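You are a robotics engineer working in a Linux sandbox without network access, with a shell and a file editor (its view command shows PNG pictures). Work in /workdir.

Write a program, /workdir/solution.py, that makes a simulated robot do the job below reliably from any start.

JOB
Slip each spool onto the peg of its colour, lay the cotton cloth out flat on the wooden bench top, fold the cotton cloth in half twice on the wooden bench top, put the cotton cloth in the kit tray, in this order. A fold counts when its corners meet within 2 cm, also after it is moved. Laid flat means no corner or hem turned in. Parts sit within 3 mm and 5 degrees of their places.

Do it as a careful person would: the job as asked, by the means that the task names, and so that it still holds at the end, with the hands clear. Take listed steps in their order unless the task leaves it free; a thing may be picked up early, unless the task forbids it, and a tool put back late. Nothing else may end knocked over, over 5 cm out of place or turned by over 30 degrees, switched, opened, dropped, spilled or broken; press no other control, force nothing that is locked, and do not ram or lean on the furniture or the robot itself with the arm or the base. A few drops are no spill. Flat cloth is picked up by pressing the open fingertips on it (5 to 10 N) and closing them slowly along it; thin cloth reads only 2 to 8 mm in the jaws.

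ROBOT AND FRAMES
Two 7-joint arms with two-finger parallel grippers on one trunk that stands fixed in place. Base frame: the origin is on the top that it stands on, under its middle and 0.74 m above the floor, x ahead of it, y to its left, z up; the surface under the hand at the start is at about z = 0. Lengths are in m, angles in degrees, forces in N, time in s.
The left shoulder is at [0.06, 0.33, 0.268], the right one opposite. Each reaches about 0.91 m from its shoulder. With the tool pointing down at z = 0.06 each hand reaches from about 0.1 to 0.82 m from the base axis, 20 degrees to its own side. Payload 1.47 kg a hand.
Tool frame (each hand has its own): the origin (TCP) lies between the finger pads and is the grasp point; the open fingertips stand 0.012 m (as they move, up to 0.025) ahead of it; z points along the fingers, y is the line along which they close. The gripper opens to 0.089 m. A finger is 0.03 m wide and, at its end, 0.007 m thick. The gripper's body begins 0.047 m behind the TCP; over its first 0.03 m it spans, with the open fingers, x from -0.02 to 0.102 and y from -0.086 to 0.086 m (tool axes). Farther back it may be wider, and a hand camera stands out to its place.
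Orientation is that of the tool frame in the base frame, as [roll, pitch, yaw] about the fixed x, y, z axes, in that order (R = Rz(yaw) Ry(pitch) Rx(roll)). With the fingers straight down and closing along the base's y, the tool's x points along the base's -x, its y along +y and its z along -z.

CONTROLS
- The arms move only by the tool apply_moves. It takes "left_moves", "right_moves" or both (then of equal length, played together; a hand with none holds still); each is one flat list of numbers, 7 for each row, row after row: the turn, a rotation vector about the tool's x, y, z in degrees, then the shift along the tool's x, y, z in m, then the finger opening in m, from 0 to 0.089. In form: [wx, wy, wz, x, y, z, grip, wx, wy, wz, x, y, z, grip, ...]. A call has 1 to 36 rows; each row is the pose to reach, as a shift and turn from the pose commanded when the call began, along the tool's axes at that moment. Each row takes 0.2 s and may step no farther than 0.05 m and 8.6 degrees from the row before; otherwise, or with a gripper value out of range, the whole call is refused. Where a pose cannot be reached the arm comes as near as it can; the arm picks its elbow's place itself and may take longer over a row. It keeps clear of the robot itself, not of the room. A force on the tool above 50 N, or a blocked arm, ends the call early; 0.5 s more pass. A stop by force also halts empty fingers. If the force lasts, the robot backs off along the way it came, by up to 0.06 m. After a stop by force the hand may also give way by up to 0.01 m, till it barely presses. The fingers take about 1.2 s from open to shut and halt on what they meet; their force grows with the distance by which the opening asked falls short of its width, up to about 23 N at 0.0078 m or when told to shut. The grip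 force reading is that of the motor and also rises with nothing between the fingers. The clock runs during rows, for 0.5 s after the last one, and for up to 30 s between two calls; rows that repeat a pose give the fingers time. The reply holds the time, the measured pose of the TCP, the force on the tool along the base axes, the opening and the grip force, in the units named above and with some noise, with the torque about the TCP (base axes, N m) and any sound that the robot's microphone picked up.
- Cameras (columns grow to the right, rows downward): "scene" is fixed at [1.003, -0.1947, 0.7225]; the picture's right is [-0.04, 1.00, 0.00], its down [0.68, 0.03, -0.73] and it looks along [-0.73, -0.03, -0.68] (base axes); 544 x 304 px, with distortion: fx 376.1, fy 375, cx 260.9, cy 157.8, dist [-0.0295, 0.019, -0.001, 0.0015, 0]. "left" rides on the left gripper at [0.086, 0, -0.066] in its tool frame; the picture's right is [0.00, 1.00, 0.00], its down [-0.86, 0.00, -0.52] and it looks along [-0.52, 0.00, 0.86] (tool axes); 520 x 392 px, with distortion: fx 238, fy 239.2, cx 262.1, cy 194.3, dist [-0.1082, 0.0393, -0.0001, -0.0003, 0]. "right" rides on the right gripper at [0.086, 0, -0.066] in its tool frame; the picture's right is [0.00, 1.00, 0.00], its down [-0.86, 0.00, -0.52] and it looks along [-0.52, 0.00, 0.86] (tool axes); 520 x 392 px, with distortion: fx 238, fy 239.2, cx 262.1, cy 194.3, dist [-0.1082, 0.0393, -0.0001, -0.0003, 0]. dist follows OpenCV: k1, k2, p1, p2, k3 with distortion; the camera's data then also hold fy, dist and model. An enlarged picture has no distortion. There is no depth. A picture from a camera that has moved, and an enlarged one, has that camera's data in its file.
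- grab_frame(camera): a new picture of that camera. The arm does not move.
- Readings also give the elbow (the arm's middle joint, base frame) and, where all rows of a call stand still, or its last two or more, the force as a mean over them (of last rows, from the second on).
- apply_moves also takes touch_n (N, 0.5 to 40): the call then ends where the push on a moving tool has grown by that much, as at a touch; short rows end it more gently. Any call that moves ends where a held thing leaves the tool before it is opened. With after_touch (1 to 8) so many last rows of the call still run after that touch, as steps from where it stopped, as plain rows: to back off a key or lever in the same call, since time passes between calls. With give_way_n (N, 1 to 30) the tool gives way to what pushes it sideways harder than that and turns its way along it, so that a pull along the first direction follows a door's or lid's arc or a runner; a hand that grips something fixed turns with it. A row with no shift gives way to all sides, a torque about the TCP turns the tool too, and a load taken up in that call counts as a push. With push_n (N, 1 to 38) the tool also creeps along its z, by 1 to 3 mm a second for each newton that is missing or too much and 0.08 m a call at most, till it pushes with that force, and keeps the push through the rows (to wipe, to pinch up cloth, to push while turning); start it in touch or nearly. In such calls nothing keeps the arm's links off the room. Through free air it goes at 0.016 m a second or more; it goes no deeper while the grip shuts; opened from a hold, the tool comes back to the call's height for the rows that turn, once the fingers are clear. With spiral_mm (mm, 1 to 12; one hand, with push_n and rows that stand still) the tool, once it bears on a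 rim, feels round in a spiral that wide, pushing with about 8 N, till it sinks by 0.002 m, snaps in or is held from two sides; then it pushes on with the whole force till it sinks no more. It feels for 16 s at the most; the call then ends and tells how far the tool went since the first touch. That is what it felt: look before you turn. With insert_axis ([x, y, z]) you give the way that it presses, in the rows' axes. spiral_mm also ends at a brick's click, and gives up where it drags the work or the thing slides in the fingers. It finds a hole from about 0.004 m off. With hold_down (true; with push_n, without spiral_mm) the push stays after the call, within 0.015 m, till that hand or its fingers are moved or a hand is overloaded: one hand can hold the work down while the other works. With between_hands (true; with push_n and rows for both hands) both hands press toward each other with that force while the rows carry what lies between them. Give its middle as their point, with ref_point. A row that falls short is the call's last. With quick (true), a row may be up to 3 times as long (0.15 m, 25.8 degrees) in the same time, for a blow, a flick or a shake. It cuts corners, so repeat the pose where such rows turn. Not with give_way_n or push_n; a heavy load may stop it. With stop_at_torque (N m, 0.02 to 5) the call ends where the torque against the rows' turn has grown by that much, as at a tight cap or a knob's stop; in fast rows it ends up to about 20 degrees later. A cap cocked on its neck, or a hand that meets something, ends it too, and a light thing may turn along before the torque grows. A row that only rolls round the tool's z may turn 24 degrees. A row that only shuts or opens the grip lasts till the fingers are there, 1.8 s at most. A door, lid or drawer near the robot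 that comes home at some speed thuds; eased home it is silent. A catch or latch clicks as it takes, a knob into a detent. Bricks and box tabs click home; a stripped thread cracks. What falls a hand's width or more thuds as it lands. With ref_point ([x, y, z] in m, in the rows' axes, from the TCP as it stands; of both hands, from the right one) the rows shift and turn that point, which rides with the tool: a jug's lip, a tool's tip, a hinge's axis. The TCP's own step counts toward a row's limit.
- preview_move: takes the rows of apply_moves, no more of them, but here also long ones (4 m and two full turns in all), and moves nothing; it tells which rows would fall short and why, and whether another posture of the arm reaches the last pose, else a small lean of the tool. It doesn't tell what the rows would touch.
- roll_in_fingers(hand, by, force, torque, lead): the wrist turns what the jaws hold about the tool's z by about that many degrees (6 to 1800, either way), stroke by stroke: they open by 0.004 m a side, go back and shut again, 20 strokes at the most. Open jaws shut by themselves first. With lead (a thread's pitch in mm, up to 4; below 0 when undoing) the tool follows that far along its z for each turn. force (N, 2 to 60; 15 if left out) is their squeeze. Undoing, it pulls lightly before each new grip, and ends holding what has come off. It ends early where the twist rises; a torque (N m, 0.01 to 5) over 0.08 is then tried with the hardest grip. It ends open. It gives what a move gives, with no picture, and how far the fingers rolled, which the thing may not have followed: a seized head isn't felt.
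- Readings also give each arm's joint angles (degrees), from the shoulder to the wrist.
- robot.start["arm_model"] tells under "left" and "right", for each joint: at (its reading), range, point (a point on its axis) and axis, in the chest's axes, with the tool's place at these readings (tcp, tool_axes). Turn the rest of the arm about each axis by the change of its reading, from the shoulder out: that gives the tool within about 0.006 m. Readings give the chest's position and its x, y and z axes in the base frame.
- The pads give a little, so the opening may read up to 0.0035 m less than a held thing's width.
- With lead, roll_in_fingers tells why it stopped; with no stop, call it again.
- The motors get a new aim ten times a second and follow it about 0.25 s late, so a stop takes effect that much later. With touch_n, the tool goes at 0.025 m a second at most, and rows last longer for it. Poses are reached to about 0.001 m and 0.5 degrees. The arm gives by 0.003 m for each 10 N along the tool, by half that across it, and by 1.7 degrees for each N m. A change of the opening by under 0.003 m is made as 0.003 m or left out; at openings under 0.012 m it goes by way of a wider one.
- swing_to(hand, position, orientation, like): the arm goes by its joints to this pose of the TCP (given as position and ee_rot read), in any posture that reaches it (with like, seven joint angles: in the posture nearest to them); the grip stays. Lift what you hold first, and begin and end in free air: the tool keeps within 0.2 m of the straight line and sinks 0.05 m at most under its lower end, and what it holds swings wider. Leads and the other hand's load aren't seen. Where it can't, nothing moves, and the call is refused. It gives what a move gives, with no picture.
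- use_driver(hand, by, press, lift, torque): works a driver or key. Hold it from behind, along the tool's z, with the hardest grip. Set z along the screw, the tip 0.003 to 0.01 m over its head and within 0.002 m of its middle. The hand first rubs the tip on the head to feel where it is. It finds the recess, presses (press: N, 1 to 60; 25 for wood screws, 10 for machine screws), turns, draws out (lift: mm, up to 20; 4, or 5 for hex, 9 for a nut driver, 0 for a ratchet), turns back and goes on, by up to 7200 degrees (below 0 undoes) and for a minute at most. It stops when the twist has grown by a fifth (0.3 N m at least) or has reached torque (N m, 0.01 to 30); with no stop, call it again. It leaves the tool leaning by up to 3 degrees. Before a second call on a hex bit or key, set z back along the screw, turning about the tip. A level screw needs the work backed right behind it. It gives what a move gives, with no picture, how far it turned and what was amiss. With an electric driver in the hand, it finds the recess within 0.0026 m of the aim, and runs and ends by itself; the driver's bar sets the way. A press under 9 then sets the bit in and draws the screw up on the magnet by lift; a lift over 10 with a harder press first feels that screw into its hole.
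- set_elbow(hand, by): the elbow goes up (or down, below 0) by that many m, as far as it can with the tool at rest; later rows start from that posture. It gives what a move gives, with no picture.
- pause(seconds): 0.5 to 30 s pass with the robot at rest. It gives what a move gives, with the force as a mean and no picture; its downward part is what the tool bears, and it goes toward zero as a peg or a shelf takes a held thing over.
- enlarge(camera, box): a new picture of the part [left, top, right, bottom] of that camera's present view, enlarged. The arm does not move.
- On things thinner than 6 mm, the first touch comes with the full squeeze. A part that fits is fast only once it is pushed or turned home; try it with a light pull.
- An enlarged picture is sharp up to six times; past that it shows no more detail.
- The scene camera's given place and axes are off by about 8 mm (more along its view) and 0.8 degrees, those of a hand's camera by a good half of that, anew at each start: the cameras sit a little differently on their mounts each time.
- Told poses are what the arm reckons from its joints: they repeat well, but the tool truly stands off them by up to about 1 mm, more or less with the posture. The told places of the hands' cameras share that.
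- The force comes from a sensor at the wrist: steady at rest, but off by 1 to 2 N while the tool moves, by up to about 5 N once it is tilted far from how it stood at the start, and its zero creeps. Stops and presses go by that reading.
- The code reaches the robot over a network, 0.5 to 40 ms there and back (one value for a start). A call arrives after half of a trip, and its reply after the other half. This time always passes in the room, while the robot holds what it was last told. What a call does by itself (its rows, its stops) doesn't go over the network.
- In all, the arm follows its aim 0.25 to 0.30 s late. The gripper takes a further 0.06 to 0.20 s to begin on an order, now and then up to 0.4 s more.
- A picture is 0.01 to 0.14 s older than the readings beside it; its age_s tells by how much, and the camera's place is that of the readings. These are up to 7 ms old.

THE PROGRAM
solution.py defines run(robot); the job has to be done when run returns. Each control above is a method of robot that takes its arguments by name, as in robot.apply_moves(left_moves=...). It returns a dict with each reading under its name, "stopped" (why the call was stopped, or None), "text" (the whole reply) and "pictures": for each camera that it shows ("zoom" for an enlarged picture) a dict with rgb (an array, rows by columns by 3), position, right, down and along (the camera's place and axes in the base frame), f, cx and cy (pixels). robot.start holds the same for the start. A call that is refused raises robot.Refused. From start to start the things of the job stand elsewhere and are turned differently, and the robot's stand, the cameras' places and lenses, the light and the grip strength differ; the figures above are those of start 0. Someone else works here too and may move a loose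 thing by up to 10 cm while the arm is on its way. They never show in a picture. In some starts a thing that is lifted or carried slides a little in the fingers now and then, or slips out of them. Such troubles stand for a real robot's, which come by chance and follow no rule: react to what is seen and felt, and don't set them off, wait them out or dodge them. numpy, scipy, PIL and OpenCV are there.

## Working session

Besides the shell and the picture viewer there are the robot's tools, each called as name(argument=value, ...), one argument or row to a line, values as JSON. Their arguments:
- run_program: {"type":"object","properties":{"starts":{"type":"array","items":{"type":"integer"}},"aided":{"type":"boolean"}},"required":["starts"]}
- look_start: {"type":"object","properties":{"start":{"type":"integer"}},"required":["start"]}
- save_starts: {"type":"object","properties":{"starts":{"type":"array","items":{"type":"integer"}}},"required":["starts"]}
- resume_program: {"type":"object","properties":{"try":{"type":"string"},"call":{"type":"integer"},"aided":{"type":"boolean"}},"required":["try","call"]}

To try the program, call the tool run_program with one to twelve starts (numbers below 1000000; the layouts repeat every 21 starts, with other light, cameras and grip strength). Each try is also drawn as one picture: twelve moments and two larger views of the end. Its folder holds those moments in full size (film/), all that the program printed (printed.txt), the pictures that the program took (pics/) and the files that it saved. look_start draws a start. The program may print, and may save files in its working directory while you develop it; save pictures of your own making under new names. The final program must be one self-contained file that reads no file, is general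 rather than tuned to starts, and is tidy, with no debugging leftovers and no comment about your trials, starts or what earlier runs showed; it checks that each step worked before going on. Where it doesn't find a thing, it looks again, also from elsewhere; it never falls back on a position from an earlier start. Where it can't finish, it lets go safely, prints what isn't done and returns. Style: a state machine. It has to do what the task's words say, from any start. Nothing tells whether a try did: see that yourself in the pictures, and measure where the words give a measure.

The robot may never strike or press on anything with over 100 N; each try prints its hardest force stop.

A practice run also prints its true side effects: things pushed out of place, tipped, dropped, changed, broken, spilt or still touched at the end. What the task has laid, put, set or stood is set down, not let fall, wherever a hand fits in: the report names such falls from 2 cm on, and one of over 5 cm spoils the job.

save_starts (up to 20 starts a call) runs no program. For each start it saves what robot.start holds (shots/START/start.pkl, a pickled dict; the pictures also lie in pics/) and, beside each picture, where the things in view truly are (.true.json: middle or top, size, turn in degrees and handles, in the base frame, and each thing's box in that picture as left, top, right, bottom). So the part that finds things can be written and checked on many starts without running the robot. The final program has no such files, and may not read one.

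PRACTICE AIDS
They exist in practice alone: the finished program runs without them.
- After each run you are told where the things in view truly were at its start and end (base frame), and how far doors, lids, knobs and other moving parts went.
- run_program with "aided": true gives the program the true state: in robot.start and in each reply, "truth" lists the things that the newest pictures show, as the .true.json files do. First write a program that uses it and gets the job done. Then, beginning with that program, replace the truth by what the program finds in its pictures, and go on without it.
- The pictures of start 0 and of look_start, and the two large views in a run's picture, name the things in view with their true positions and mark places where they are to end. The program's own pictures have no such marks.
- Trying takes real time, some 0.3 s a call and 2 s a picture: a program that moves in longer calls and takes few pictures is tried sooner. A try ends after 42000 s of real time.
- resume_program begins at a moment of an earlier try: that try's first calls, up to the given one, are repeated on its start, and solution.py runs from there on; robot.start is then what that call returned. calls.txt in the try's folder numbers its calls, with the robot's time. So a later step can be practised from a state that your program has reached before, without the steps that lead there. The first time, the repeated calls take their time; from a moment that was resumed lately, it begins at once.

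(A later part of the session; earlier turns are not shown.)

```bash
cd /workdir; cat src/g_cloth.py; cat src/e_bench.py
```

```text
# ---------------------------------------------------------------- laying the cloth flat

Grip = collections.namedtuple('Grip', 'cost way state')
Spot = collections.namedtuple('Spot', 'place outward deeper jaws')
Spot.__doc__ = """Where to pinch, the heading from there out over the hem, the shift for a second try, and the opening of the fingers."""


def middle_of(pair):
    return (pair['left'] + pair['right']) / 2


def abreast(middle, heading, span, z, yaws, **more):
    """Waypoints for both hands, `span` apart along `heading` (from right to left); yaws count from that heading."""
    return {h: dict(p=[*(middle + SIDE[h] * towards(heading) * span / 2), z], yaw=heading + yaws[h], **more) for h in HANDS}


def in_turn(*steps):
    return {hand: [step[hand] for step in steps] for hand in steps[0]}


def both(*ways):
    return {hand: list(ways) for hand in HANDS}


class Fingers:
    """Pinching cloth up from the bench, sliding it along under pressed fingertips, and letting go of it."""
    JAWS = 0.05
    ONE_LAYER = 0.0014
    GLIDE = 0.028

    def __init__(self, rig, place):
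        self.rig, self.place = rig, place

    def grips(self, hand, spot, closing, jaws=JAWS, skews=(0,)):
        """The ways to stand the open fingers on this spot, closing along this heading, each with its cost and the arm's state."""
        found, azimuth = [], self.rig.arm[hand].azimuth(spot)
        for side, skew, lean in itertools.product((90, -90), skews, (0, 12, -12, 24, -24)):
            yaw = closing + side + skew
            way = dict(tip=[*(spot + 0.008 * np.sign(lean) * towards(yaw)), 0.008], yaw=yaw, lean=lean * towards(yaw), grip=jaws)
            pose = self.rig.pose_at(hand, way)
            q = self.rig.posture(hand, pose)
            if q is not None:
                found.append(Grip(abs(lean) / 12 + abs(skew) / 12 + abs(wrap(yaw - azimuth - 180)) / 200, way, (pose, q)))
        return found

    def stances(self, grips):
        """The safe ways to use one of these grips for each hand at once, the cheapest for each set of yaws."""
        rig, found = self.rig, set()
        for picks in sorted(itertools.product(*grips.values()), key=lambda picks: sum(grip.cost for grip in picks)):
            ways = {hand: grip.way for hand, grip in zip(grips, picks)}
            yaws = tuple(way['yaw'] for way in ways.values())
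            if yaws not in found and rig.gap_in({hand: grip.state for hand, grip in zip(grips, picks)}) > -0.003:
                state = rig.stance(self.hover(ways))
                if state and rig.can(self.descent(ways), state=state):
                    found.add(yaws)
                    yield ways

    @staticmethod
    def hover(ways):
        return {hand: at_height(way, 0.075, ease=True) for hand, way in ways.items()}

    @staticmethod
    def descent(ways):
        return {hand: [at_height(way, way['tip'][2] + 0.014), way] for hand, way in ways.items()}

    def pinch(self, ways, deeper):
        """From above these waypoints, pinches the cloth up. A hand that stays empty tries again, shifted by `deeper`."""
        rig = self.rig
        for _ in range(3):
            rig.go(self.descent(ways))
            rig.move({h: [dict(rows=5), dict(grip=0.0)] for h in ways}, push_n=7)
            if any(rig.width(h) > 0.018 for h in ways):
                rig.move({h: [dict(rows=2, grip=rig.width(h) * (rig.width(h) > 0.018)), dict(grip=0.0)] for h in ways}, push_n=7)
            rig.move({h: dict(by=[0, 0, 0.014], grip=0.0, rows=2) for h in ways})
            ways = {h: dict(way, tip=np.add(way['tip'], [*deeper[h], 0]), grip=way['grip'] + 0.006)
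                    for h, way in ways.items() if rig.width(h) < self.ONE_LAYER}
            if not ways:
                return
            rig.move({h: [dict(grip=way['grip']), at_height(way, 0.03)] for h, way in ways.items()})
        raise Trouble('the fingers did not get hold of the cloth')

    def carry(self, ways):
        self.rig.go(ways)
        if any(map(self.rig.empty, ways)):
            raise Trouble('the cloth slipped out of the fingers')

    def slide(self, ways, paths, glides=None):
        """Presses the fingertips on the cloth at these waypoints and takes it along the paths. Returns whether they could.

        Glides are made first, just above the cloth.
        """
        rig, hover = self.rig, self.hover(ways)
        descent = {hand: own + (glides[hand] if glides else []) for hand, own in self.descent(ways).items()}
        paths = {hand: [dict(rows=2), *path, dict(rows=2)] for hand, path in paths.items()}
        off = {hand: [dict(by=[0, 0, 0.02]), dict(z=0.11, ease=True)] for hand in ways}
        stages = descent, paths, off
        if not (rig.reach(hover, *stages) if len(ways) == 2 else self.place.alone(*hover.popitem(), *stages)):
            return False
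        rig.go(descent)
        rig.go(paths, push_n=self.press(ways, 5))
        rig.go(off)
        return True

    def press(self, hands, force):
        """Lets the fingertips sink till they bear on the cloth with this force. Returns what the wrists then read, whose zero creeps."""
        rig = self.rig
        zeros = {hand: np.clip(rig.borne(hand), -2, 2) for hand in hands}
        reading = force + float(np.mean(list(zeros.values())))
        for _ in range(5):
            rig.go({hand: dict(rows=4) for hand in hands}, push_n=reading)
            if all(rig.borne(hand) > zero + 0.6 * (reading - zero) for hand, zero in zeros.items()):
                return reading
        raise Trouble('the fingertips do not bear on the cloth')

    def stroke(self, corners, centre, pull=0.0):
        """Strokes a corner for each of these hands outwards, presses it down and pulls it this far. Returns whether they could."""
        out = {h: unit(corner - centre) for h, corner in corners.items()}
        grips = {h: self.grips(h, corners[h] + (pull - 0.01) * out[h], bearing(out[h]) + 90, 0.0, (0, 60, -60)) for h in out}
        glides, paths = ({h: [dict(by=[*(length * out[h]), 0], step=step)] for h in out} for length, step in ((self.GLIDE, 0.01), (pull, 0.003)))
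        alone = ({h: grip.way} for h in out for grip in sorted(grips[h], key=lambda grip: grip.cost))
        return any(self.slide({h: dict(way, by=[*(-(self.GLIDE + pull) * out[h]), 0]) for h, way in ways.items()}, paths, glides)
                   for ways in (self.stances(grips) if len(out) == 2 else alone))

    def let_go(self, home):
        """Lowers whatever cloth is still held onto the bench, opens the fingers and lifts the hands off."""
        rig = self.rig
        shut = [hand for hand in HANDS if rig.grip[hand] < 0.004]

        def attempt(*choices, **options):
            for ways in choices:
                with contextlib.suppress(Trouble):
                    return rig.move({hand: ways for hand in shut}, **options)

        if shut:
            middle = np.mean([rig.position(hand) for hand in shut], axis=0)
            if middle[2] > 0.12:
                attempt(*([dict(by=[*(share * (home - middle[:2])), 0], ease=True), dict(z=0.08, ease=True)] for share in (1, 0.5, 0)))
            attempt(dict(z=0.036, step=0.005, ease=True), touch_n=5)
            rig.set_jaws(shut, 0.02)
            for hand in shut:
                with contextlib.suppress(Trouble):
                    rig.move({hand: dict(by=-0.04 * rig.axes(hand)[:, 2])})
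        rig.rise(HANDS, 0.12)


class Spreading:
    """Hangs the cloth from the corners of a hem and draws it onto the bench till that hem is past the front edge.

    Let go there, the hem falls open by its own weight; then the cloth is slid back onto the bench.
    """
    TAUT = 0.327
    BEYOND = 0.023
    DEPTH = SIZE + 0.014
    THIN = 0.04

    def __init__(self, rig, place, fingers):
        self.rig, self.place, self.fingers = rig, place, fingers
        self.laid = self.drawn = False
        self.area, self.stale = 0.0, 0
        self.dice = np.random.default_rng(0)

    def lanes(self):
        return self.place.lanes(self.DEPTH, SIZE / 2)

    def home(self):
        return np.array([self.rig.front - self.DEPTH / 2, self.lanes()[0]])

    def expect_layers(self):
        """After a fold that failed, the corners of the outline are several layers thick, so a fresh grip comes first."""
        self.area, self.stale = SIZE ** 2, 4

    @staticmethod
    def spot(corner, first):
        """The spot for the first or the second corner of a hem."""
        bisector, turn = bearing(corner.inward + corner.onward), 45 if first else -45
        inset = 0.014 if corner.clean > 0.4 else 0.022
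        return Spot(corner.place + inset * towards(bisector - turn) + (Fingers.JAWS / 2 + 0.005) * towards(bisector + turn),
                    bisector + turn + 180, 0.005 * towards(bisector), Fingers.JAWS)

    def top_layer(self, cloth):
        """Two spots some way apart within the outline, for light pinches that take only what lies on top."""
        inner = cloth.inner(0.022)
        axis = np.linalg.eigh(np.cov(cloth.outline.T))[1][:, 1]
        for turn in (0, 40, -40) if len(inner) else ():
            along, aside = towards(bearing(axis) + turn), self.dice.uniform(-0.06, 0.06)
            places = [inner[np.linalg.norm(inner - cloth.centre - aside * perp(along) - k * along, axis=1).argmin()] for k in (-0.115, 0.115)]
            yield [Spot(place, bearing(along) - 90, 0.004 * unit(cloth.centre - place), self.THIN) for place in places]

    def choices(self, cloth):
        """Pairs of spots to hang the cloth from, as (worth, first, second), the best first.

        A nearly flat cloth is taken by its worst corners. The longer it has not opened up, the more a fresh grip is worth.
        """
        def sideways(a, b):
            forward, sideward = perp(unit(a.place - b.place))
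            return 0.3 * self.laid * (abs(sideward) - max(forward, 0))

        nearly = cloth.area > (0.85 if self.stale else 0.96) * SIZE ** 2
        hems = nearly and cloth.flawed_hems() or cloth.hems()
        pairs = [(worth + sideways(a, b), self.spot(a, True), self.spot(b, False)) for worth, a, b in hems]
        if self.stale and not nearly:
            pairs += [(1 + 0.6 * self.stale, *spots) for spots in self.top_layer(cloth)]
        return sorted((pair for pair in pairs if max(spot.place[0] for spot in pair[1:]) < self.rig.front - 0.005), key=lambda pair: -pair[0])

    def spread(self, cloth, skip):
        """Lays the cloth by the likeliest pair of spots; if both hands cannot get at it, draws one corner nearer."""
        self.stale = 0 if cloth.area > self.area + 0.01 else self.stale + 1
        self.area = cloth.area
        pairs = self.choices(cloth)
        for worth, a, b in pairs[skip:7]:
            if self.drawn or self.laid or skip or worth > pairs[0][0] - 0.25:
                if dist(a.place, b.place) > 0.15 and any(self.lay_by(*share) for share in self.shares(a, b)):
                    self.stale = -1 if a.jaws == self.THIN else self.stale
                    return
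        home, pulls = self.home(), []
        for _, a, b in sorted(cloth.hems(), key=lambda hem: -hem[0])[:1]:
            ends = self.shares(a, b)[0][1]
            for hand in sorted(HANDS, key=lambda h: -self.awkward(h, ends[h].place)):
                pulls.append((ends[hand], ends[hand] is a, home + [-0.02, 0.14 * SIDE[hand]]))
        pulls += [(corner, True, home) for corner in sorted(cloth.corners(), key=lambda corner: -corner.clean)]
        pulls.sort(key=lambda pull: unit(pull[2] - pull[0].place) @ unit(pull[0].place - cloth.centre) < -0.1)
        if not any(self.draw(*pull) for pull in pulls if pull[0].place[0] < self.rig.front):
            raise Trouble('no corner of the cloth is in reach')

    def awkward(self, hand, place):
        return self.place.strain(hand, place, 0.26, 0.6) + self.place.strain(OTHER[hand], place, 0.28, np.inf)

    @staticmethod
    def shares(a, b):
        """The ways to share out the ends of a hem between the hands, each with the heading that the hem then faces."""
        leftwards = unit(b.place - a.place)[1]
        ways = [(leftwards + 0.35, 0, dict(left=b, right=a)), (-leftwards - 0.35, 180, dict(left=a, right=b))]
        return [way[1:] for way in sorted(ways, key=lambda way: -way[0]) if way[0] > -0.95]

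    def hoist(self, ways, middle, span, yaws):
        """From these pinches up into the hang, turning the line between the hands on the way."""
        tips = {h: np.array(ways[h]['tip'][:2]) for h in HANDS}
        heading = 90 + wrap(bearing(tips['left'] - tips['right']) - 90)
        first, last = np.array([*middle_of(tips), heading, dist(*tips.values())]), np.array([*middle, 90, span])
        steps = [{h: dict(z=0.1, grip=0.0, ease=True) for h in HANDS}]
        for share in np.linspace(0, 1, 3 + int(abs(heading - 90) / 40))[1:]:
            x, y, turned, apart = first + share * (last - first)
            own = {h: yaws[h] - (1 - share) * wrap(yaws[h] + heading - ways[h]['yaw']) for h in HANDS}
            steps.append(abreast(np.array([x, y]), turned, apart, 0.1 + 0.275 * share ** 0.6, own, lean=(0, 0), ease=True))
        return in_turn(*steps)

    def lay_by(self, facing, spots):
        """Lays the cloth by these two spots. Returns whether the hands could get at them.

        Only a cloth that hangs wide and long from a hem is let go past the edge: a bunched one could pull itself off the bench.
        """
        rig, fingers = self.rig, self.fingers
        span = np.clip(dist(spots['left'].place, spots['right'].place) - 0.008, 0.155, 0.29)
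        grips = {h: fingers.grips(h, spot.place, spot.outward, spot.jaws, (0, 25, -25)) for h, spot in spots.items()}
        stretch = {'left': dict(by=[0, 0.345 - span, 0], ease=True)}
        off = both(dict(grip=0.03, rows=3), dict(by=[0.012, 0, 0.035], step=0.015), dict(z=0.11, ease=True))
        for ways, lane in ((ways, lane) for ways in itertools.islice(fingers.stances(grips), 14) for lane in self.lanes()[:7:3]):
            yaws = {h: ways[h]['yaw'] + facing - spots[h].outward - 90 for h in HANDS}
            hang = self.hoist(ways, [rig.front - 0.27, lane + (span - self.TAUT) / 2], span, yaws)
            stages = fingers.descent(ways), hang, stretch, self.lay_path(lane, yaws, self.TAUT, self.BEYOND), off
            if rig.reach(fingers.hover(ways), *stages):
                break
        else:
            return False
        fingers.pinch(ways, {h: spot.deeper for h, spot in spots.items()})
        fingers.carry(hang)
        for force in (1.2, 2.5):
            if span < 0.3:
                rig.move({'left': dict(by=[0, 0.345 - span, 0], ease=True)}, touch_n=force)
                span = dist(rig.position('left'), rig.position('right'))
        depths = self.depths(span, yaws)
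        ample = span * np.median(depths) > 0.65 * SIZE ** 2 or span > 0.32 and self.area > 0.8 * SIZE ** 2
        ends = (self.BEYOND, -0.07) if ample and spots['left'].jaws != self.THIN else (-0.07, -0.12)
        paths = [self.lay_path(lane, yaws, span - 0.003, beyond, lean, depths.max(), nearest)
< truncated lines 277-278 >
...paths if rig.can(path, off)), paths[0]))
        rig.move(off)
        self.place.cloth_at, self.laid, self.drawn = np.array([rig.front - 0.15, lane]), True, False
        return True

    def depths(self, span, yaws):
        """How far down the held cloth hangs, from hand to hand. If the fixed camera sees it edge on, it is first turned towards that camera."""
        def turned(angle):
            centre = middle[:2] + [span / 2 * abs(towards(angle)[1]), 0]
            return abreast(centre, 90 + angle, span - 0.004, 0.375, yaws, lean=(0, 0), step=0.02, ease=True)

        rig, view = self.rig, self.place.eyes.scene()
        middle = middle_of({h: rig.position(h) for h in HANDS})
        aside = bearing(view.position - middle)
        for angle in np.copysign((40, 30, 20), aside) if 60 < abs(aside) < 125 else ():
            if rig.can(turned(angle), turned(0)):
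                self.fingers.carry(in_turn(turned(angle), dict.fromkeys(HANDS, dict(rows=8))))
                view = self.place.eyes.scene()
                break
        return hanging_depths(view, *(rig.position(h) + fingertips(rig.pose(h)) for h in HANDS))

    def lay_path(self, lane, yaws, span, beyond, lean=22, depth=SIZE, nearest=0.285):
        """From the hang down onto the bench, till the fingertips are this far beyond its front edge.

        The lowest hem touches down as far back as it can, so that it trails and is not buried under the rest.
        """
        def at(x, z, lean, **more):
            return abreast(np.array([x, lane]), 90, span, z, yaws, lean=(lean, 0), ease=True, **more)

        end = self.rig.front + beyond - 0.009
        start, top = max(end - 0.345, nearest), np.clip(depth + 0.04, 0.2, 0.365)
        return in_turn(at(start, top, 0, step=0.025), at(start, top, 0, rows=6), at(start + 0.02, top - 0.03, 0, step=0.02),
                       at(start + 0.07, top - 0.06, 0, step=0.025), at(end - 0.03, 0.075, lean, step=0.035), at(end, 0.032, lean, step=0.015))

    def draw(self, corner, first, target):
        """Draws a corner towards the target with one hand."""
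        rig, fingers = self.rig, self.fingers
        inward = unit(corner.inward + corner.onward)
        spots = [self.spot(corner, first)[:2], self.spot(corner, not first)[:2], (corner.place + 0.03 * inward, bearing(inward) + 90)]
        t = unit(target - corner.place)
        end = corner.place + t * np.clip(0.6 * dist(target, corner.place), 0.1, 0.28)
        turn = np.clip(wrap(bearing(t) - bearing(-inward)), -50, 50)
        options = [(grip.cost + 0.5 * rank, hand, grip.way) for rank, spot in enumerate(spots) for hand in HANDS for grip in fingers.grips(hand, *spot)]
        for (_, hand, way), share in itertools.product(sorted(options, key=lambda option: option[0]), (1, 0)):
            yaw = way['yaw'] + share * turn
            path = {hand: [dict(z=0.07, grip=0.0, step=0.02, ease=True),
                           dict(p=[*(end - 0.04 * t), 0.07], yaw=yaw, lean=(0, 0), step=0.025, ease=True),
                           dict(p=[*end, 0.031], step=0.02, ease=True)]}
            if self.place.alone(hand, fingers.hover({hand: way})[hand], fingers.descent({hand: way}), path):
                fingers.pinch({hand: way}, {hand: 0.005 * inward})
                rig.go(path)
                rig.move({hand: [dict(grip=0.025, rows=2), dict(z=0.11, ease=True)]})
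                self.place.cloth_at, self.laid, self.drawn = (self.place.cloth_at + end) / 2, False, True
                return True
        return False

    def hauls(self, cloth):
        """How far each of the rear corners has to go back for the whole cloth to fit on the bench."""
        ahead = np.array([cloth.outline[np.argmax(cloth.outline @ [-1, SIDE[h]]), 0] for h in HANDS]) - self.rig.front + self.DEPTH
        return dict(zip(HANDS, ahead if np.ptp(ahead) < 0.04 else [ahead.mean()] * 2))

    def haul(self, cloth):
        """Slides a cloth that hangs over the front edge back onto the bench, by its rear corners."""
        rig, shifts = self.rig, self.hauls(cloth)
        extra = max(0.015 - min(shifts.values()), 0)
        for inset, turn in itertools.product((0.025, 0.045), (0, 60, -60)):
            inner, ways, paths = cloth.inner(inset), {}, {}
            for h in HANDS if len(inner) else ():
                spot, by = inner[np.argmax(inner @ [-1, SIDE[h]])], [-shifts[h] - extra, 0.002 * SIDE[h]]
                yaw = rig.arm[h].azimuth(spot) + 180 + SIDE[h] * turn
                leans = [rig.arm[h].ease(np.array([*place, 0.03, yaw, 0, 0, 0]), 21)[4:6] for place in (spot, spot + by)]
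                ways[h] = dict(tip=[*spot, 0.008], yaw=yaw, lean=max(leans, key=np.linalg.norm), grip=0.012)
                paths[h] = [dict(by=[*by, 0], step=0.008)]
            if ways and any(self.fingers.slide({h: ways[h] for h in hands}, {h: paths[h] for h in hands})
                            for hands in [HANDS] + [[h] for h in HANDS] * (inset > 0.03 and turn < 0)):
                self.place.cloth_at = self.place.cloth_at - [sum(shifts.values()) / 4, 0]
                return
        raise Trouble('the rear of the cloth is out of reach')

    def smooth(self, corners, singly):
        """Strokes the curl out of the corners, if possible two at a time. Those of the shorter diagonal are drawn apart, to square the cloth."""
        long, short = sorted((corners[::2], corners[1::2]), key=lambda ends: -dist(*ends))
        for ends, pull in ((long, 0.0), (short, min(0.7 * (dist(*long) - dist(*short)) + 0.002, 0.012))):
            ends = sorted(ends, key=lambda corner: -corner[1])
            if singly or not self.fingers.stroke(dict(zip(HANDS, ends)), corners.mean(0), pull):
                for corner in ends:
                    any(self.fingers.stroke({hand: corner}, corners.mean(0)) for hand in HANDS[::-1])


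# ---------------------------------------------------------------- the workplace

class Workplace:
    """The bench, the tray and the cloth as last seen, and the ways to look at them."""
    SURVEY = [(0.45, 0.4, 0.28, -70, 0), (0.45, 0.28, 0.4, 0, 12), (0.48, 0.18, 0.28, 70, 0), (0.5, 0.16, 0.17, 40, 0)]

    def __init__(self, rig):
        self.rig, self.eyes = rig, Eyes(rig)
        self.tray = self.cloth_at = None
        self.dazzled = dict.fromkeys(HANDS, False)

    def tour(self, poses, aside=0.0):
        """Pictures from both hands at each of these mirrored poses. Poses that cannot be reached are tried again after the others."""
        seen = {}
        for pose in poses * 2:
            x, y, z, turn, lean = pose
            ways = {h: dict(p=[x + aside, (y + aside) * SIDE[h], z], yaw=180 + turn * SIDE[h], lean=(lean, 0), grip=OPEN, ease=True) for h in HANDS}
            if pose not in seen and self.rig.reach(ways):
                seen[pose] = {hand: self.eyes.wide(hand) for hand in HANDS}
        return {hand: [views[hand] for views in seen.values()] for hand in HANDS}

    def survey(self, aside):
        """Finds the tray, the cloth and the edges of the bench, and how the hand cameras sit on their mounts."""
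        views = self.tour(self.SURVEY, aside)
        self.tray = self._any_tray(views['left'] + views['right'])
        for hand in HANDS:
            chart = Chart([0.42, 0.3 * SIDE[hand]], [0.3, 0.55], 0.002)
            fix = calibrate(views[hand], chart, self.tray.distance(chart.points) > 0.03)
            if fix is None:
                raise Trouble(f'the {hand} camera sees too little bare wood')
            self.eyes.fix[hand] = fix
            self.dazzled[hand] = np.mean([view.picture['rgb'][..., 1] > 250 for view in views[hand]]) > 0.3
            views[hand] = [view.refixed(fix) for view in views[hand]]
        self.rig.front, self.rig.right_edge = bench_edges(views, Chart([0.5, -0.3], [0.25, 0.7], 0.002))
        self.cloth_at = self._any_cloth(views['right'] + views['left'])

    def _any_tray(self, views):
        """The tray from these views, or else from a better look at where they show its coloured discs."""
        def better():
            discs = [point for view in views for point, _ in find_discs(view, view.middle(), 0.35)]
            for turn in (0, 35, -35) if discs else ():
                yield self.look(np.median(discs, axis=0), 0.3, turn=turn)

        for view in itertools.chain(sorted(views, key=lambda view: -view.position[2])[:4], better()):
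            tray = find_tray(view, view.middle(), 0.35, self.tray)
            if tray:
                return tray
        raise Trouble('the tray is not in view')

    def _any_cloth(self, views):
        seen = []
        for view in views:
            with contextlib.suppress(Trouble):
                seen.append(Cloth(view, view.middle(), 0.5))
        if not seen:
            raise Trouble('the cloth is not in view')
        return max(seen, key=lambda cloth: cloth.area).centre

    def feel_front(self):
        """Finds the front edge of the bench exactly, by touching it lightly with shut fingers."""
        rig = self.rig
        above = dict(tip=[rig.front + 0.04, -0.3, 0.06], yaw=180, lean=(6, 0), grip=0.0)
        down = {'right': at_height(above, -0.015, step=0.006)}
        if not self.alone('right', above, down):
            raise Trouble('the front edge is out of reach')
        if rig.move(down, touch_n=4):
            rig.front += 0.035
            raise Trouble('the bench reaches further than expected')
        touched = rig.move({'right': dict(by=[-0.05, 0, 0], step=0.004)}, touch_n=3)
        x, _, z = rig.position('right')
        rig.go({'right': [dict(by=[0.02, 0, 0]), dict(z=0.1)]})
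        expected, rig.front = rig.front, x - z * np.tan(np.radians(6)) - 0.0185
        if not touched or abs(rig.front - expected) > 0.012:
            raise Trouble('the front edge is not where it was expected')

    def room(self, points):
        """How far these points are from the tray, the robot's feet and the right edge of the bench."""
        posts = [np.linalg.norm(points - post, axis=-1) - 0.075 for post in [arm.base for arm in self.rig.arm.values()] + [(0, 0)]]
        return np.min([points[..., 1] - self.rig.right_edge, self.tray.distance(points), *posts], axis=0)

    def lanes(self, depth, half, wanted=-0.06):
        """Values of y at which the bench is free for `half` to each side and for `depth` from its front edge, the best first."""
        lane = Chart([self.rig.front - depth / 2, 0], [depth / 2, half], 0.01).points
        rooms = {y: self.room(lane + [0, y]).min() for y in np.arange(-0.6, 0.1, 0.015)}
        free = [y for y, room in rooms.items() if room > 0.004]
        if not free:
            raise Trouble('there is no room for the cloth on the bench')
        return sorted(free, key=lambda y: abs(y - wanted) + 2 * max(0.035 - rooms[y], 0))

    def strain(self, hand, point, near, far):
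        """How far this point is outside the ring in which the hand works easily."""
        radius = dist(point, self.rig.arm[hand].base)
        return max(near - radius, 0) + max(radius - far, 0)

    def parked(self, hand, azimuth=5):
        heading = SIDE[hand] * azimuth
        return dict(p=[*(self.rig.arm[hand].base + 0.42 * towards(heading)), 0.27], yaw=heading + 180, grip=OPEN)

    def alone(self, hand, way, *stages):
        """Takes one hand to this waypoint and parks the other clear of it and of the stages after it. Returns whether it did."""
        return any(self.rig.reach({hand: way, OTHER[hand]: self.parked(OTHER[hand], azimuth)}, *stages) for azimuth in (5, 30, 55))

    def look(self, centre, half, heading=None, turn=0, hand=None, grip=OPEN):
        """A picture from above of what lies within `half` of this place, square to `heading` if that is given.

        It is taken by the hand on that side, unless its camera is overexposed.
        """
        hands = [hand] if hand else sorted(HANDS if centre[1] > 0.05 else HANDS[::-1], key=self.dazzled.get)
        height = np.clip(half / 0.46, 0.25, 0.53)
        for hand, shift in itertools.product(hands, (0, 0.04, -0.04, 0.08, -0.08, 0.12, -0.12, 0.16, -0.16, 0.2, -0.2, 0.25, -0.25)):
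            yaw = self.rig.arm[hand].azimuth(centre) + 180 + turn
            if heading is not None:
                yaw += (heading - yaw + 45) % 90 - 45
            lean = (np.degrees(np.arctan2(shift, height)) - 17) * towards(yaw)
            tcp = [*(centre - shift * towards(yaw)), height] - tool_axes(yaw, *lean) @ self.eyes.mount[hand].position
            if self.alone(hand, dict(p=tcp, yaw=yaw, lean=lean, grip=grip)):
                return self.eyes.close(hand, centre, half)
        raise Trouble('no place to look from')

    def see_tray(self, hand=None, grip=OPEN, wide=False):
        for half, turn in ((0.3 if wide else 0.2, 0), (0.3, 35), (0.3, -35)):
            view = self.look(self.tray.centre, half, turn=turn, hand=hand, grip=grip)
            tray = find_tray(view, self.tray.centre, half + 0.05, self.tray)
            if tray:
                self.tray = tray
                return view
        raise Trouble('the tray is not in view')

    def see_spools(self, wide):
        """Looks for the tray and for the spools that are off their pegs; if it finds none of those, from elsewhere too."""
        view = self.see_tray(wide=wide)
        tray = self.tray
        tray.toppled = [spot for spot, _ in find_toppled(view, tray.centre, 0.3, tray)]
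        tray.loose = sorted(tray.loose, key=lambda spot: dist(spot, tray.bay))[:len(tray.empty()) - len(tray.toppled)]
        if tray.empty() and not tray.loose and not tray.toppled:
            for view in sum(self.tour(self.SURVEY[:3]).values(), []):
                tray.toppled = tray.toppled or [spot for spot, _ in find_toppled(view, view.middle(), 0.35, tray)]
        return tray

    def mind_tray(self):
        """Keeps the hands clear of the tray and its spools, wherever the parked left hand now sees them."""
        view = self.eyes.wide('left')
        self.tray = find_tray(view, self.tray.centre, 0.3, self.tray) or self.tray
        self.rig.things = np.vstack([Rig.POLE, self.tray.rim_balls(), self.tray.spool_balls(self.tray.colours)])

    def see_cloth(self, half=0.25, heading=None):
        """The cloth from above; where a part of it is out of sight, from elsewhere too."""
        seen = []
        for turn in (0, 0, 40, -40):
            try:
                seen.append(Cloth(self.look(self.cloth_at, half, heading, turn), self.cloth_at, half + 0.1))
            except Trouble:
                self.cloth_at, heading = self._any_cloth(sum(self.tour(self.SURVEY[:3]).values(), [])), None
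                continue
            self.cloth_at, half, heading = seen[-1].centre, min(half + 0.06, 0.3), None
            if not seen[-1].cut.any():
                return seen[-1]
        if not seen:
            raise Trouble('the cloth is not in view')
        return max(seen, key=lambda cloth: cloth.area)
```

```bash
cd /workdir; cat dev/folds.py dev/vis.py; cat /tmp/reg.py; ls runs | tail -50; ls runs/063_start441 runs/063_start441/pics | head -80
```

```text
# folds.py RUN_START...: the last six cloth views of unhooked tries
from vis import *
from PIL import Image
def zoom(f):
    j=json.load(open(f[:-4]+'.json')); pic={k:(np.array(v) if isinstance(v,list) else v) for k,v in j.items()}; pic['rgb']=np.array(Image.open(f).convert('RGB'))
    w=wood_colour(pic['rgb']); return View(pic,np.eye(3),np.array([205.,171,140]) if w is None else w,np.zeros(6))
if __name__=='__main__':
  ims=[]
  for a in sys.argv[1:]:
    run,s=a.split('_')
    for f in sorted(glob.glob(f'/workdir/runs/{run}_start{s}/pics/*zoom.png'))[-6:]:
        v=zoom(f); c=Cloth(v,v.middle(),0.35); half=0.2 if c.area>0.05 else 0.125
        ch=Chart(c.centre,half,half/230,-90); im=show(v.sample(ch.points,0.003)[0])[::-1].copy(); fr=c.frame()
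        cv2.putText(im,f"{s} {f[-12:-9]} {np.round(fr[1]*1000).astype(int).tolist() if fr else ''}",(3,20),0,0.7,(0,0,0),2); ims.append(im)
  montage(ims,6,0.7)
import pickle,glob,sys,os,numpy as np,cv2,time,json
ns={}
exec(''.join(open(f).read() for f in sorted(glob.glob('/workdir/src/*.py'))),ns); globals().update(ns)
np.set_printoptions(precision=3,suppress=True,linewidth=200)
def load(f,fix=None):
    d=pickle.load(open(f,'rb')); h=d.get('cam') or ('left' if 'left' in f[-10:] else 'right' if 'right' in f[-10:] else 'scene')
    w=wood_colour(d['pic']['rgb']); w=d.get('wood',np.array([205.,171,140])) if w is None else w
    if fix is None: fix=d.get('fix',np.zeros(6))
    v=View(d['pic'],Rotation.from_euler('xyz',d['r'][h+'_ee_rot'],degrees=True).as_matrix() if h!='scene' else np.eye(3),w,fix); v.truth=d['truth']; v.r=d['r']; v.name=f; v.hand=h; return v
def dirs(run): return sorted(glob.glob(f'/workdir/runs/{run}_start*'),key=lambda d:int(d.split('start')[-1]))
def show(rgb): return np.ascontiguousarray(np.clip(rgb*[205,171,140],0,255).astype(np.uint8))
def montage(ims,cols,scale=1.0,path='/workdir/dev/v.png'):
    ims=[cv2.resize(np.clip(i,0,255).astype(np.uint8),None,fx=scale,fy=scale,interpolation=cv2.INTER_AREA) for i in ims]
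    H=max(i.shape[0] for i in ims); W=max(i.shape[1] for i in ims)
    ims=[cv2.copyMakeBorder(i if i.ndim==3 else np.dstack([i]*3),0,H-i.shape[0],0,W-i.shape[1],0,0) for i in ims]
    while len(ims)%cols: ims.append(ims[0]*0)
    cv2.imwrite(path,np.vstack([np.hstack(ims[i:i+cols]) for i in range(0,len(ims),cols)])[...,::-1])
if os.path.exists('/workdir/dev/v.png'): os.remove('/workdir/dev/v.png')
import sys,glob,re,numpy as np
rows=[]
for run in sys.argv[1:]:
    for d in sorted(glob.glob(f'/workdir/runs/{run}_start*'),key=lambda d:int(d.split('start')[-1])):
        L=open(d+'/log.txt').read().splitlines(); seen=None; state=None; seq=[]
        for l in L:
            if l.startswith('STATE') and l.split()[1]!='inspect': state=l.split()[1]
            if l.startswith('SEEN'): seen=l
            if l.startswith('TRUE inspect'):
                C=np.array(eval(re.search(r'(\[\[.*\]\])',l).group(1)),float)
                m=re.search(r"'sides', (\[.*?\]), 'gaps', (\[.*?\])",seen)
                seq.append((state,l.split()[1][-1],C,sorted(eval(m.group(1))) if m else None,eval(m.group(2)) if m else None,seen.split('->')[1].strip(),int(l.split()[3])))
        f1=[i for i,s in enumerate(seq) if s[0]=='fold_once' and s[1]=='1']
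        if not f1: continue
        i=f1[-1]; C=seq[i][2]; o=np.argsort(C[:,0]); rear,front=C[o[:2]],C[o[2:]]
        def pair(P): v=P[0]-P[1]; return v
        # order pairs so that the same half is first
        idx=o; a,b=idx[:2]; c=[k for k in idx[2:] if (k-a)%2==1][0]; e=[k for k in idx[2:] if k!=c][0]
        dr=C[a]-C[b]; df=C[c]-C[e]
        if dr[0]+df[0]<0: dr,df=-dr,-df
        def mx(C): return round(max(np.linalg.norm(p-q) for p in C for q in C))
        def pr(C): 
            ds=sorted(np.linalg.norm(C[p]-C[q]) for p in range(4) for q in range(p)); return round(ds[1])
        rest=seq[i:]
        f2=[s for s in rest if s[0]=='fold_twice' and s[1]=='2']; last=rest[-1]
        lb=[s for s in rest if s[1]=='1'][-1]
        rows.append((mx(last[2]) if last[5]=='finish' else -1,f"{run}_{d.split('start')[1]:>3} c{seq[i][6]:<4} F1 {pr(C):2d} rear {dr[:2].astype(int).tolist()!s:10} front {df[:2].astype(int).tolist()!s:10} sides {seq[i][3]} gaps {seq[i][4]} | b {pr(lb[2]):2d} | F2 {mx(f2[-1][2]) if f2 else -1:2d} {f2[-1][3] if f2 else ''} {f2[-1][4] if f2 else ''} | end {mx(last[2]) if last[5]=='finish' else -1} {last[3]} {last[4]}"))
for k,r in sorted(rows,key=lambda r:r[0]): print(r)
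print(len(rows))
057_start191
057_start192
057_start193
057_start194
057_start195
057_start196
057_start197
057_start198
057_start199
057_start200
057_start201
058_start195
059_start195
060_start195
061_start400
061_start401
061_start402
061_start403
061_start404
061_start405
061_start406
061_start407
061_start408
061_start409
061_start410
061_start411
062_start412
062_start413
062_start414
062_start415
062_start416
062_start417
062_start418
062_start419
062_start420
062_start421
062_start422
062_start432
063_start423
063_start424
063_start425
063_start426
063_start427
063_start428
063_start429
063_start430
063_start431
063_start438
063_start441
063_start462
runs/063_start441:
calls.txt
film
film.png
pics
printed.txt
solution.py

runs/063_start441/pics:
000_left.json
000_left.png
000_right.json
000_right.png
000_scene.json
000_scene.png
004_left.json
004_left.png
005_right.json
005_right.png
009_left.json
009_left.png
010_right.json
010_right.png
013_left.json
013_left.png
015_right.json
015_right.png
017_left.json
017_left.png
018_right.json
018_right.png
022_zoom.json
022_zoom.png
027_zoom.json
027_zoom.png
033_zoom.json
033_zoom.png
040_zoom.json
040_zoom.png
046_zoom.json
046_zoom.png
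055_zoom.json
055_zoom.png
062_zoom.json
062_zoom.png
071_zoom.json
071_zoom.png
078_zoom.json
078_zoom.png
090_zoom.json
090_zoom.png
101_zoom.json
101_zoom.png
102_left.json
102_left.png
115_zoom.json
115_zoom.png
116_left.json
116_left.png
147_zoom.json
147_zoom.png
148_left.json
148_left.png
159_scene.json
159_scene.png
168_zoom.json
168_zoom.png
169_left.json
169_left.png
180_scene.json
180_scene.png
189_zoom.json
189_zoom.png
190_left.json
190_left.png
204_zoom.json
204_zoom.png
205_left.json
205_left.png
228_zoom.json
```

```bash
cd /workdir; python3 /tmp/reg.py 044 049 052 057 2>&1 | cut -c1-260; ls runs | sed 's/_.*//' | uniq -c | tail -25
```

```text
052_180 c157  F1  7 rear [3, 3]     front [0, 1]     sides [174, 178, 354, 355] gaps [3, 2, 2, 1] | b 13 | F2  8 [172, 176, 177, 180] [2, 2, 2, 2] | end 3 [174, 179, 180, 185] [2, 2, 3, 3]
057_197 c161  F1 14 rear [7, 4]     front [2, -2]    sides [176, 177, 356, 360] gaps [3, 3, 1, 3] | b 14 | F2  7 [175, 176, 176, 180] [1, 2, 1, 3] | end 4 [172, 176, 178, 185] [1, 3, 3, 4]
049_160 c153  F1  8 rear [2, 0]     front [-1, 3]    sides [176, 176, 351, 355] gaps [2, 0, 1, 1] | b 12 | F2 11 [173, 174, 176, 179] [1, 3, 1, 2] | end 5 [178, 181, 182, 182] [1, 3, 2, 5]
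057_200 c174  F1  4 rear [1, 0]     front [2, -3]    sides [178, 178, 355, 357] gaps [4, 1, 0, 1] | b  4 | F2  9 [174, 175, 176, 178] [2, 3, 1, 1] | end 5 [175, 177, 181, 183] [2, 1, 0, 4]
044_135 c187  F1 11 rear [5, 1]     front [3, 4]     sides [176, 176, 356, 360] gaps [4, 3, 1, 5] | b 11 | F2  6 [174, 174, 178, 180] [1, 2, 1, 2] | end 6 [174, 178, 179, 185] [1, 3, 1, 6]
044_143 c357  F1  2 rear [-1, -2]   front [1, 1]     sides [175, 176, 354, 355] gaps [3, 3, 2, 4] | b  4 | F2 13 [173, 175, 178, 179] [2, 1, 1, 4] | end 6 [162, 164, 174, 184] [4, 2, 1, 3]
044_144 c138  F1 12 rear [-1, 2]    front [2, -1]    sides [176, 178, 355, 356] gaps [1, 3, 2, 0] | b 20 | F2  8 [174, 177, 177, 180] [2, 2, 1, 1] | end 6 [175, 176, 177, 184] [2, 2, 1, 0]
052_178 c157  F1  4 rear [3, 3]     front [-1, 2]    sides [176, 178, 354, 356] gaps [3, 2, 3, 1] | b  8 | F2  6 [174, 176, 176, 180] [3, 2, 2, 1] | end 6 [175, 181, 183, 186] [1, 3, 2, 3]
044_137 c180  F1  6 rear [1, 1]     front [2, -1]    sides [176, 178, 353, 357] gaps [3, 2, 1, 3] | b 11 | F2 12 [174, 174, 177, 180] [1, 5, 2, 3] | end 7 [179, 179, 180, 180] [2, 3, 3, 4]
049_157 c165  F1  3 rear [2, 0]     front [1, 3]     sides [174, 176, 352, 356] gaps [2, 1, 1, 3] | b  4 | F2  5 [174, 175, 178, 179] [1, 0, 3, 4] | end 7 [158, 159, 182, 182] [1, 2, 5, 1]
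057_192 c210  F1 13 rear [5, -1]    front [3, -1]    sides [175, 177, 348, 360] gaps [2, 1, 0, 3] | b 15 | F2 14 [176, 176, 176, 178] [2, 2, 1, 2] | end 7 [177, 180, 181, 182] [0, 2, 1, 1]
049_162 c351  F1  6 rear [1, -1]    front [5, 0]     sides [174, 177, 350, 357] gaps [2, 2, 17, 2] | b  7 | F2  9 [172, 173, 176, 178] [3, 2, 2, 1] | end 8 [165, 168, 170, 188] [1, 2, 4, 3]
052_181 c165  F1  6 rear [2, 1]     front [2, 4]     sides [174, 176, 350, 351] gaps [1, 0, 1, 1] | b 11 | F2 14 [174, 175, 177, 177] [1, 2, 2, 2] | end 8 [176, 179, 181, 181] [2, 3, 2, 4]
052_186 c177  F1  6 rear [1, -2]    front [0, -2]    sides [175, 178, 354, 357] gaps [1, 1, 2, 2] | b 14 | F2  5 [174, 176, 176, 179] [1, 2, 2, 1] | end 8 [176, 180, 181, 184] [3, 2, 3, 3]
052_187 c137  F1  4 rear [1, -3]    front [2, -2]    sides [176, 177, 353, 358] gaps [1, 2, 2, 3] | b 11 | F2 11 [176, 176, 178, 180] [2, 1, 6, 2] | end 8 [179, 179, 180, 183] [2, 3, 1, 8]
057_190 c138  F1  8 rear [1, -2]    front [4, -1]    sides [175, 178, 358, 358] gaps [1, 3, 2, 1] | b 10 | F2  7 [175, 175, 175, 179] [2, 2, 2, 2] | end 8 [173, 176, 179, 184] [2, 1, 5, 2]
044_136 c171  F1  8 rear [2, -1]    front [2, 0]     sides [175, 178, 353, 358] gaps [4, 3, 0, 4] | b 10 | F2 13 [175, 178, 180, 180] [2, 1, 2, 4] | end 9 [177, 178, 179, 181] [1, 3, 3, 4]
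044_139 c151  F1  5 rear [0, 1]     front [2, 4]     sides [176, 178, 352, 355] gaps [2, 1, 0, 3] | b 12 | F2 13 [174, 177, 177, 180] [1, 3, 2, 3] | end 9 [170, 177, 177, 183] [2, 1, 2, 1]
049_155 c185  F1  7 rear [7, 2]     front [7, -1]    sides [176, 176, 355, 358] gaps [1, 3, 0, 3] | b  8 | F2 11 [175, 176, 176, 177] [2, 2, 1, 1] | end 9 [164, 175, 177, 181] [2, 0, 4, 5]
049_156 c155  F1  4 rear [3, -1]    front [1, -1]    sides [176, 178, 350, 355] gaps [2, 3, 2, 3] | b  5 | F2  7 [176, 176, 178, 179] [1, 2, 1, 2] | end 9 [177, 179, 181, 183] [2, 2, 1, 3]
049_163 c175  F1  4 rear [2, 0]     front [3, -2]    sides [175, 177, 354, 359] gaps [2, 2, 1, 4] | b  4 | F2  4 [173, 177, 178, 181] [2, 1, 1, 0] | end 9 [176, 179, 179, 184] [2, 2, 1, 2]
049_164 c249  F1  5 rear [0, -1]    front [4, -3]    sides [175, 176, 355, 356] gaps [2, 2, 1, 2] | b  5 | F2 11 [174, 177, 177, 178] [1, 1, 1, 4] | end 9 [177, 179, 181, 184] [2, 2, 5, 2]
052_184 c158  F1  8 rear [6, 0]     front [8, -1]    sides [172, 174, 353, 353] gaps [3, 2, 2, 3] | b  7 | F2 17 [170, 173, 174, 177] [1, 2, 1, 2] | end 9 [175, 182, 184, 186] [1, 1, 1, 2]
057_196 c140  F1  4 rear [1, 1]     front [2, 3]     sides [175, 177, 354, 354] gaps [3, 2, 2, 1] | b  9 | F2 10 [174, 177, 179, 180] [2, 1, 7, 1] | end 9 [180, 181, 181, 181] [2, 2, 4, 8]
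044_142 c139  F1  5 rear [1, -1]    front [2, -5]    sides [175, 176, 354, 355] gaps [2, 2, 2, 2] | b  6 | F2 10 [173, 174, 179, 180] [1, 1, 2, 1] | end 10 [174, 179, 179, 181] [2, 3, 1, 3]
052_177 c321  F1  5 rear [3, -2]    front [5, -1]    sides [176, 177, 353, 361] gaps [2, 3, 1, 8] | b  5 | F2  8 [174, 174, 176, 179] [1, 2, 2, 2] | end 10 [177, 179, 180, 183] [3, 1, 8, 2]
057_194 c256  F1  9 rear [1, 2]     front [6, 0]     sides [172, 176, 353, 354] gaps [10, 2, 1, 4] | b 20 | F2 17 [176, 178, 178, 182] [1, 2, 2, 7] | end 10 [178, 181, 182, 185] [1, 2, 2, 6]
049_165 c155  F1 12 rear [5, 3]     front [2, -1]    sides [175, 177, 354, 356] gaps [2, 3, 3, 1] | b 20 | F2 11 [173, 176, 178, 180] [1, 2, 1, 2] | end 11 [175, 179, 180, 182] [2, 3, 1, 3]
057_201 c138  F1  9 rear [2, -2]    front [3, 0]     sides [175, 176, 350, 357] gaps [4, 2, 2, 3] | b 15 | F2 13 [175, 176, 176, 178] [1, 2, 2, 5] | end 11 [177, 179, 181, 181] [1, 3, 2, 4]
052_172 c179  F1  7 rear [7, -2]    front [3, -1]    sides [175, 176, 349, 361] gaps [5, 0, 1, 6] | b  7 | F2 12 [175, 177, 177, 177] [1, 1, 1, 5] | end 13 [175, 181, 182, 186] [2, 1, 4, 3]
052_183 c279  F1  4 rear [3, 0]     front [1, 4]     sides [174, 176, 350, 353] gaps [7, 13, 2, 2] | b  8 | F2 11 [174, 175, 176, 177] [3, 1, 4, 1] | end 13 [173, 175, 182, 186] [3, 1, 3, 4]
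057_193 c162  F1 21 rear [1, 3]     front [4, -18]   sides [174, 176, 348, 355] gaps [4, 1, 1, 3] | b 26 | F2 16 [175, 175, 176, 180] [2, 2, 3, 1] | end 13 [162, 164, 181, 186] [2, 2, 1, 7]
044_141 c195  F1 11 rear [3, 0]     front [3, -3]    sides [177, 177, 353, 356] gaps [7, 0, 2, 3] | b 16 | F2 17 [174, 174, 178, 178] [1, 1, 2, 7] | end 14 [164, 167, 174, 182] [2, 3, 2, 3]
049_168 c294  F1 14 rear [10, -3]   front [6, 3]     sides [176, 176, 356, 356] gaps [3, 3, 0, 6] | b 14 | F2  8 [174, 175, 175, 179] [5, 1, 3, 2] | end 14 [160, 161, 175, 184] [3, 1, 4, 0]
044_134 c149  F1 20 rear [7, 8]     front [1, -1]    sides [177, 177, 355, 358] gaps [1, 3, 1, 4] | b 20 | F2 12 [175, 177, 179, 182] [1, 1, 3, 2] | end 16 [179, 180, 181, 183] [1, 3, 5, 10]
049_158 c218  F1 10 rear [7, 2]     front [9, -4]    sides [177, 178, 354, 361] gaps [3, 2, 1, 4] | b 10 | F2 15 [174, 175, 176, 179] [1, 2, 1, 2] | end 16 [172, 178, 183, 186] [3, 1, 6, 6]
057_191 c158  F1 10 rear [0, 0]     front [3, 6]     sides [176, 177, 352, 356] gaps [5, 8, 2, 3] | b 18 | F2 11 [174, 175, 176, 180] [3, 2, 2, 2] | end 16 [172, 181, 181, 188] [4, 3, 2, 1]
044_147 c301  F1 13 rear [3, 2]     front [-1, -1]   sides [174, 177, 354, 357] gaps [3, 3, 3, 3] | b 13 | F2 18 [175, 176, 176, 180] [1, 2, 1, 6] | end 17 [179, 179, 181, 183] [1, 1, 6, 1]
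049_152 c273  F1  8 rear [7, -3]    front [5, 0]     sides [174, 178, 350, 359] gaps [6, 2, 2, 5] | b  8 | F2 14 [175, 176, 176, 177] [1, 1, 2, 3] | end 17 [174, 175, 177, 183] [3, 2, 3, 1]
052_189 c268  F1  3 rear [2, -2]    front [0, 1]     sides [174, 177, 356, 357] gaps [5, 2, 0, 4] | b  7 | F2  8 [174, 174, 176, 177] [2, 1, 2, 2] | end 17 [179, 181, 181, 182] [2, 2, 3, 6]
044_ 63 c186  F1 11 rear [10, 3]    front [10, 1]    sides [175, 178, 351, 361] gaps [3, 0, 4, 3] | b 14 | F2 22 [176, 177, 179, 179] [1, 2, 5, 8] | end 19 [154, 164, 183, 183] [2, 1, 10, 2]
044_101 c157  F1  6 rear [3, 3]     front [0, 2]     sides [175, 177, 355, 355] gaps [2, 1, 2, 1] | b 12 | F2 16 [173, 174, 179, 180] [1, 1, 2, 1] | end 23 [153, 179, 182, 189] [1, 2, 8, 1]
049_171 c280  F1  4 rear [-2, 1]    front [3, -2]    sides [176, 177, 353, 356] gaps [5, 2, 1, 4] | b  6 | F2 13 [173, 175, 176, 177] [2, 2, 2, 0] | end 28 [174, 178, 179, 182] [2, 3, 1, 0]
057_198 c183  F1 18 rear [11, -3]   front [14, 11]   sides [172, 176, 356, 365] gaps [11, 7, 14, 2] | b 18 | F2 26 [173, 178, 178, 179] [0, 3, 10, 3] | end 31 [177, 182, 184, 187] [3, 0, 11, 13]
44
     12 037
     12 040
     12 041
     12 042
     12 043
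     12 044
     12 045
      1 046
      1 047
      1 048
     12 049
      1 050
      1 051
     12 052
     12 053
     12 054
     12 055
     12 056
     12 057
      1 058
      1 059
      1 060
     12 061
     12 062
     12 063
```

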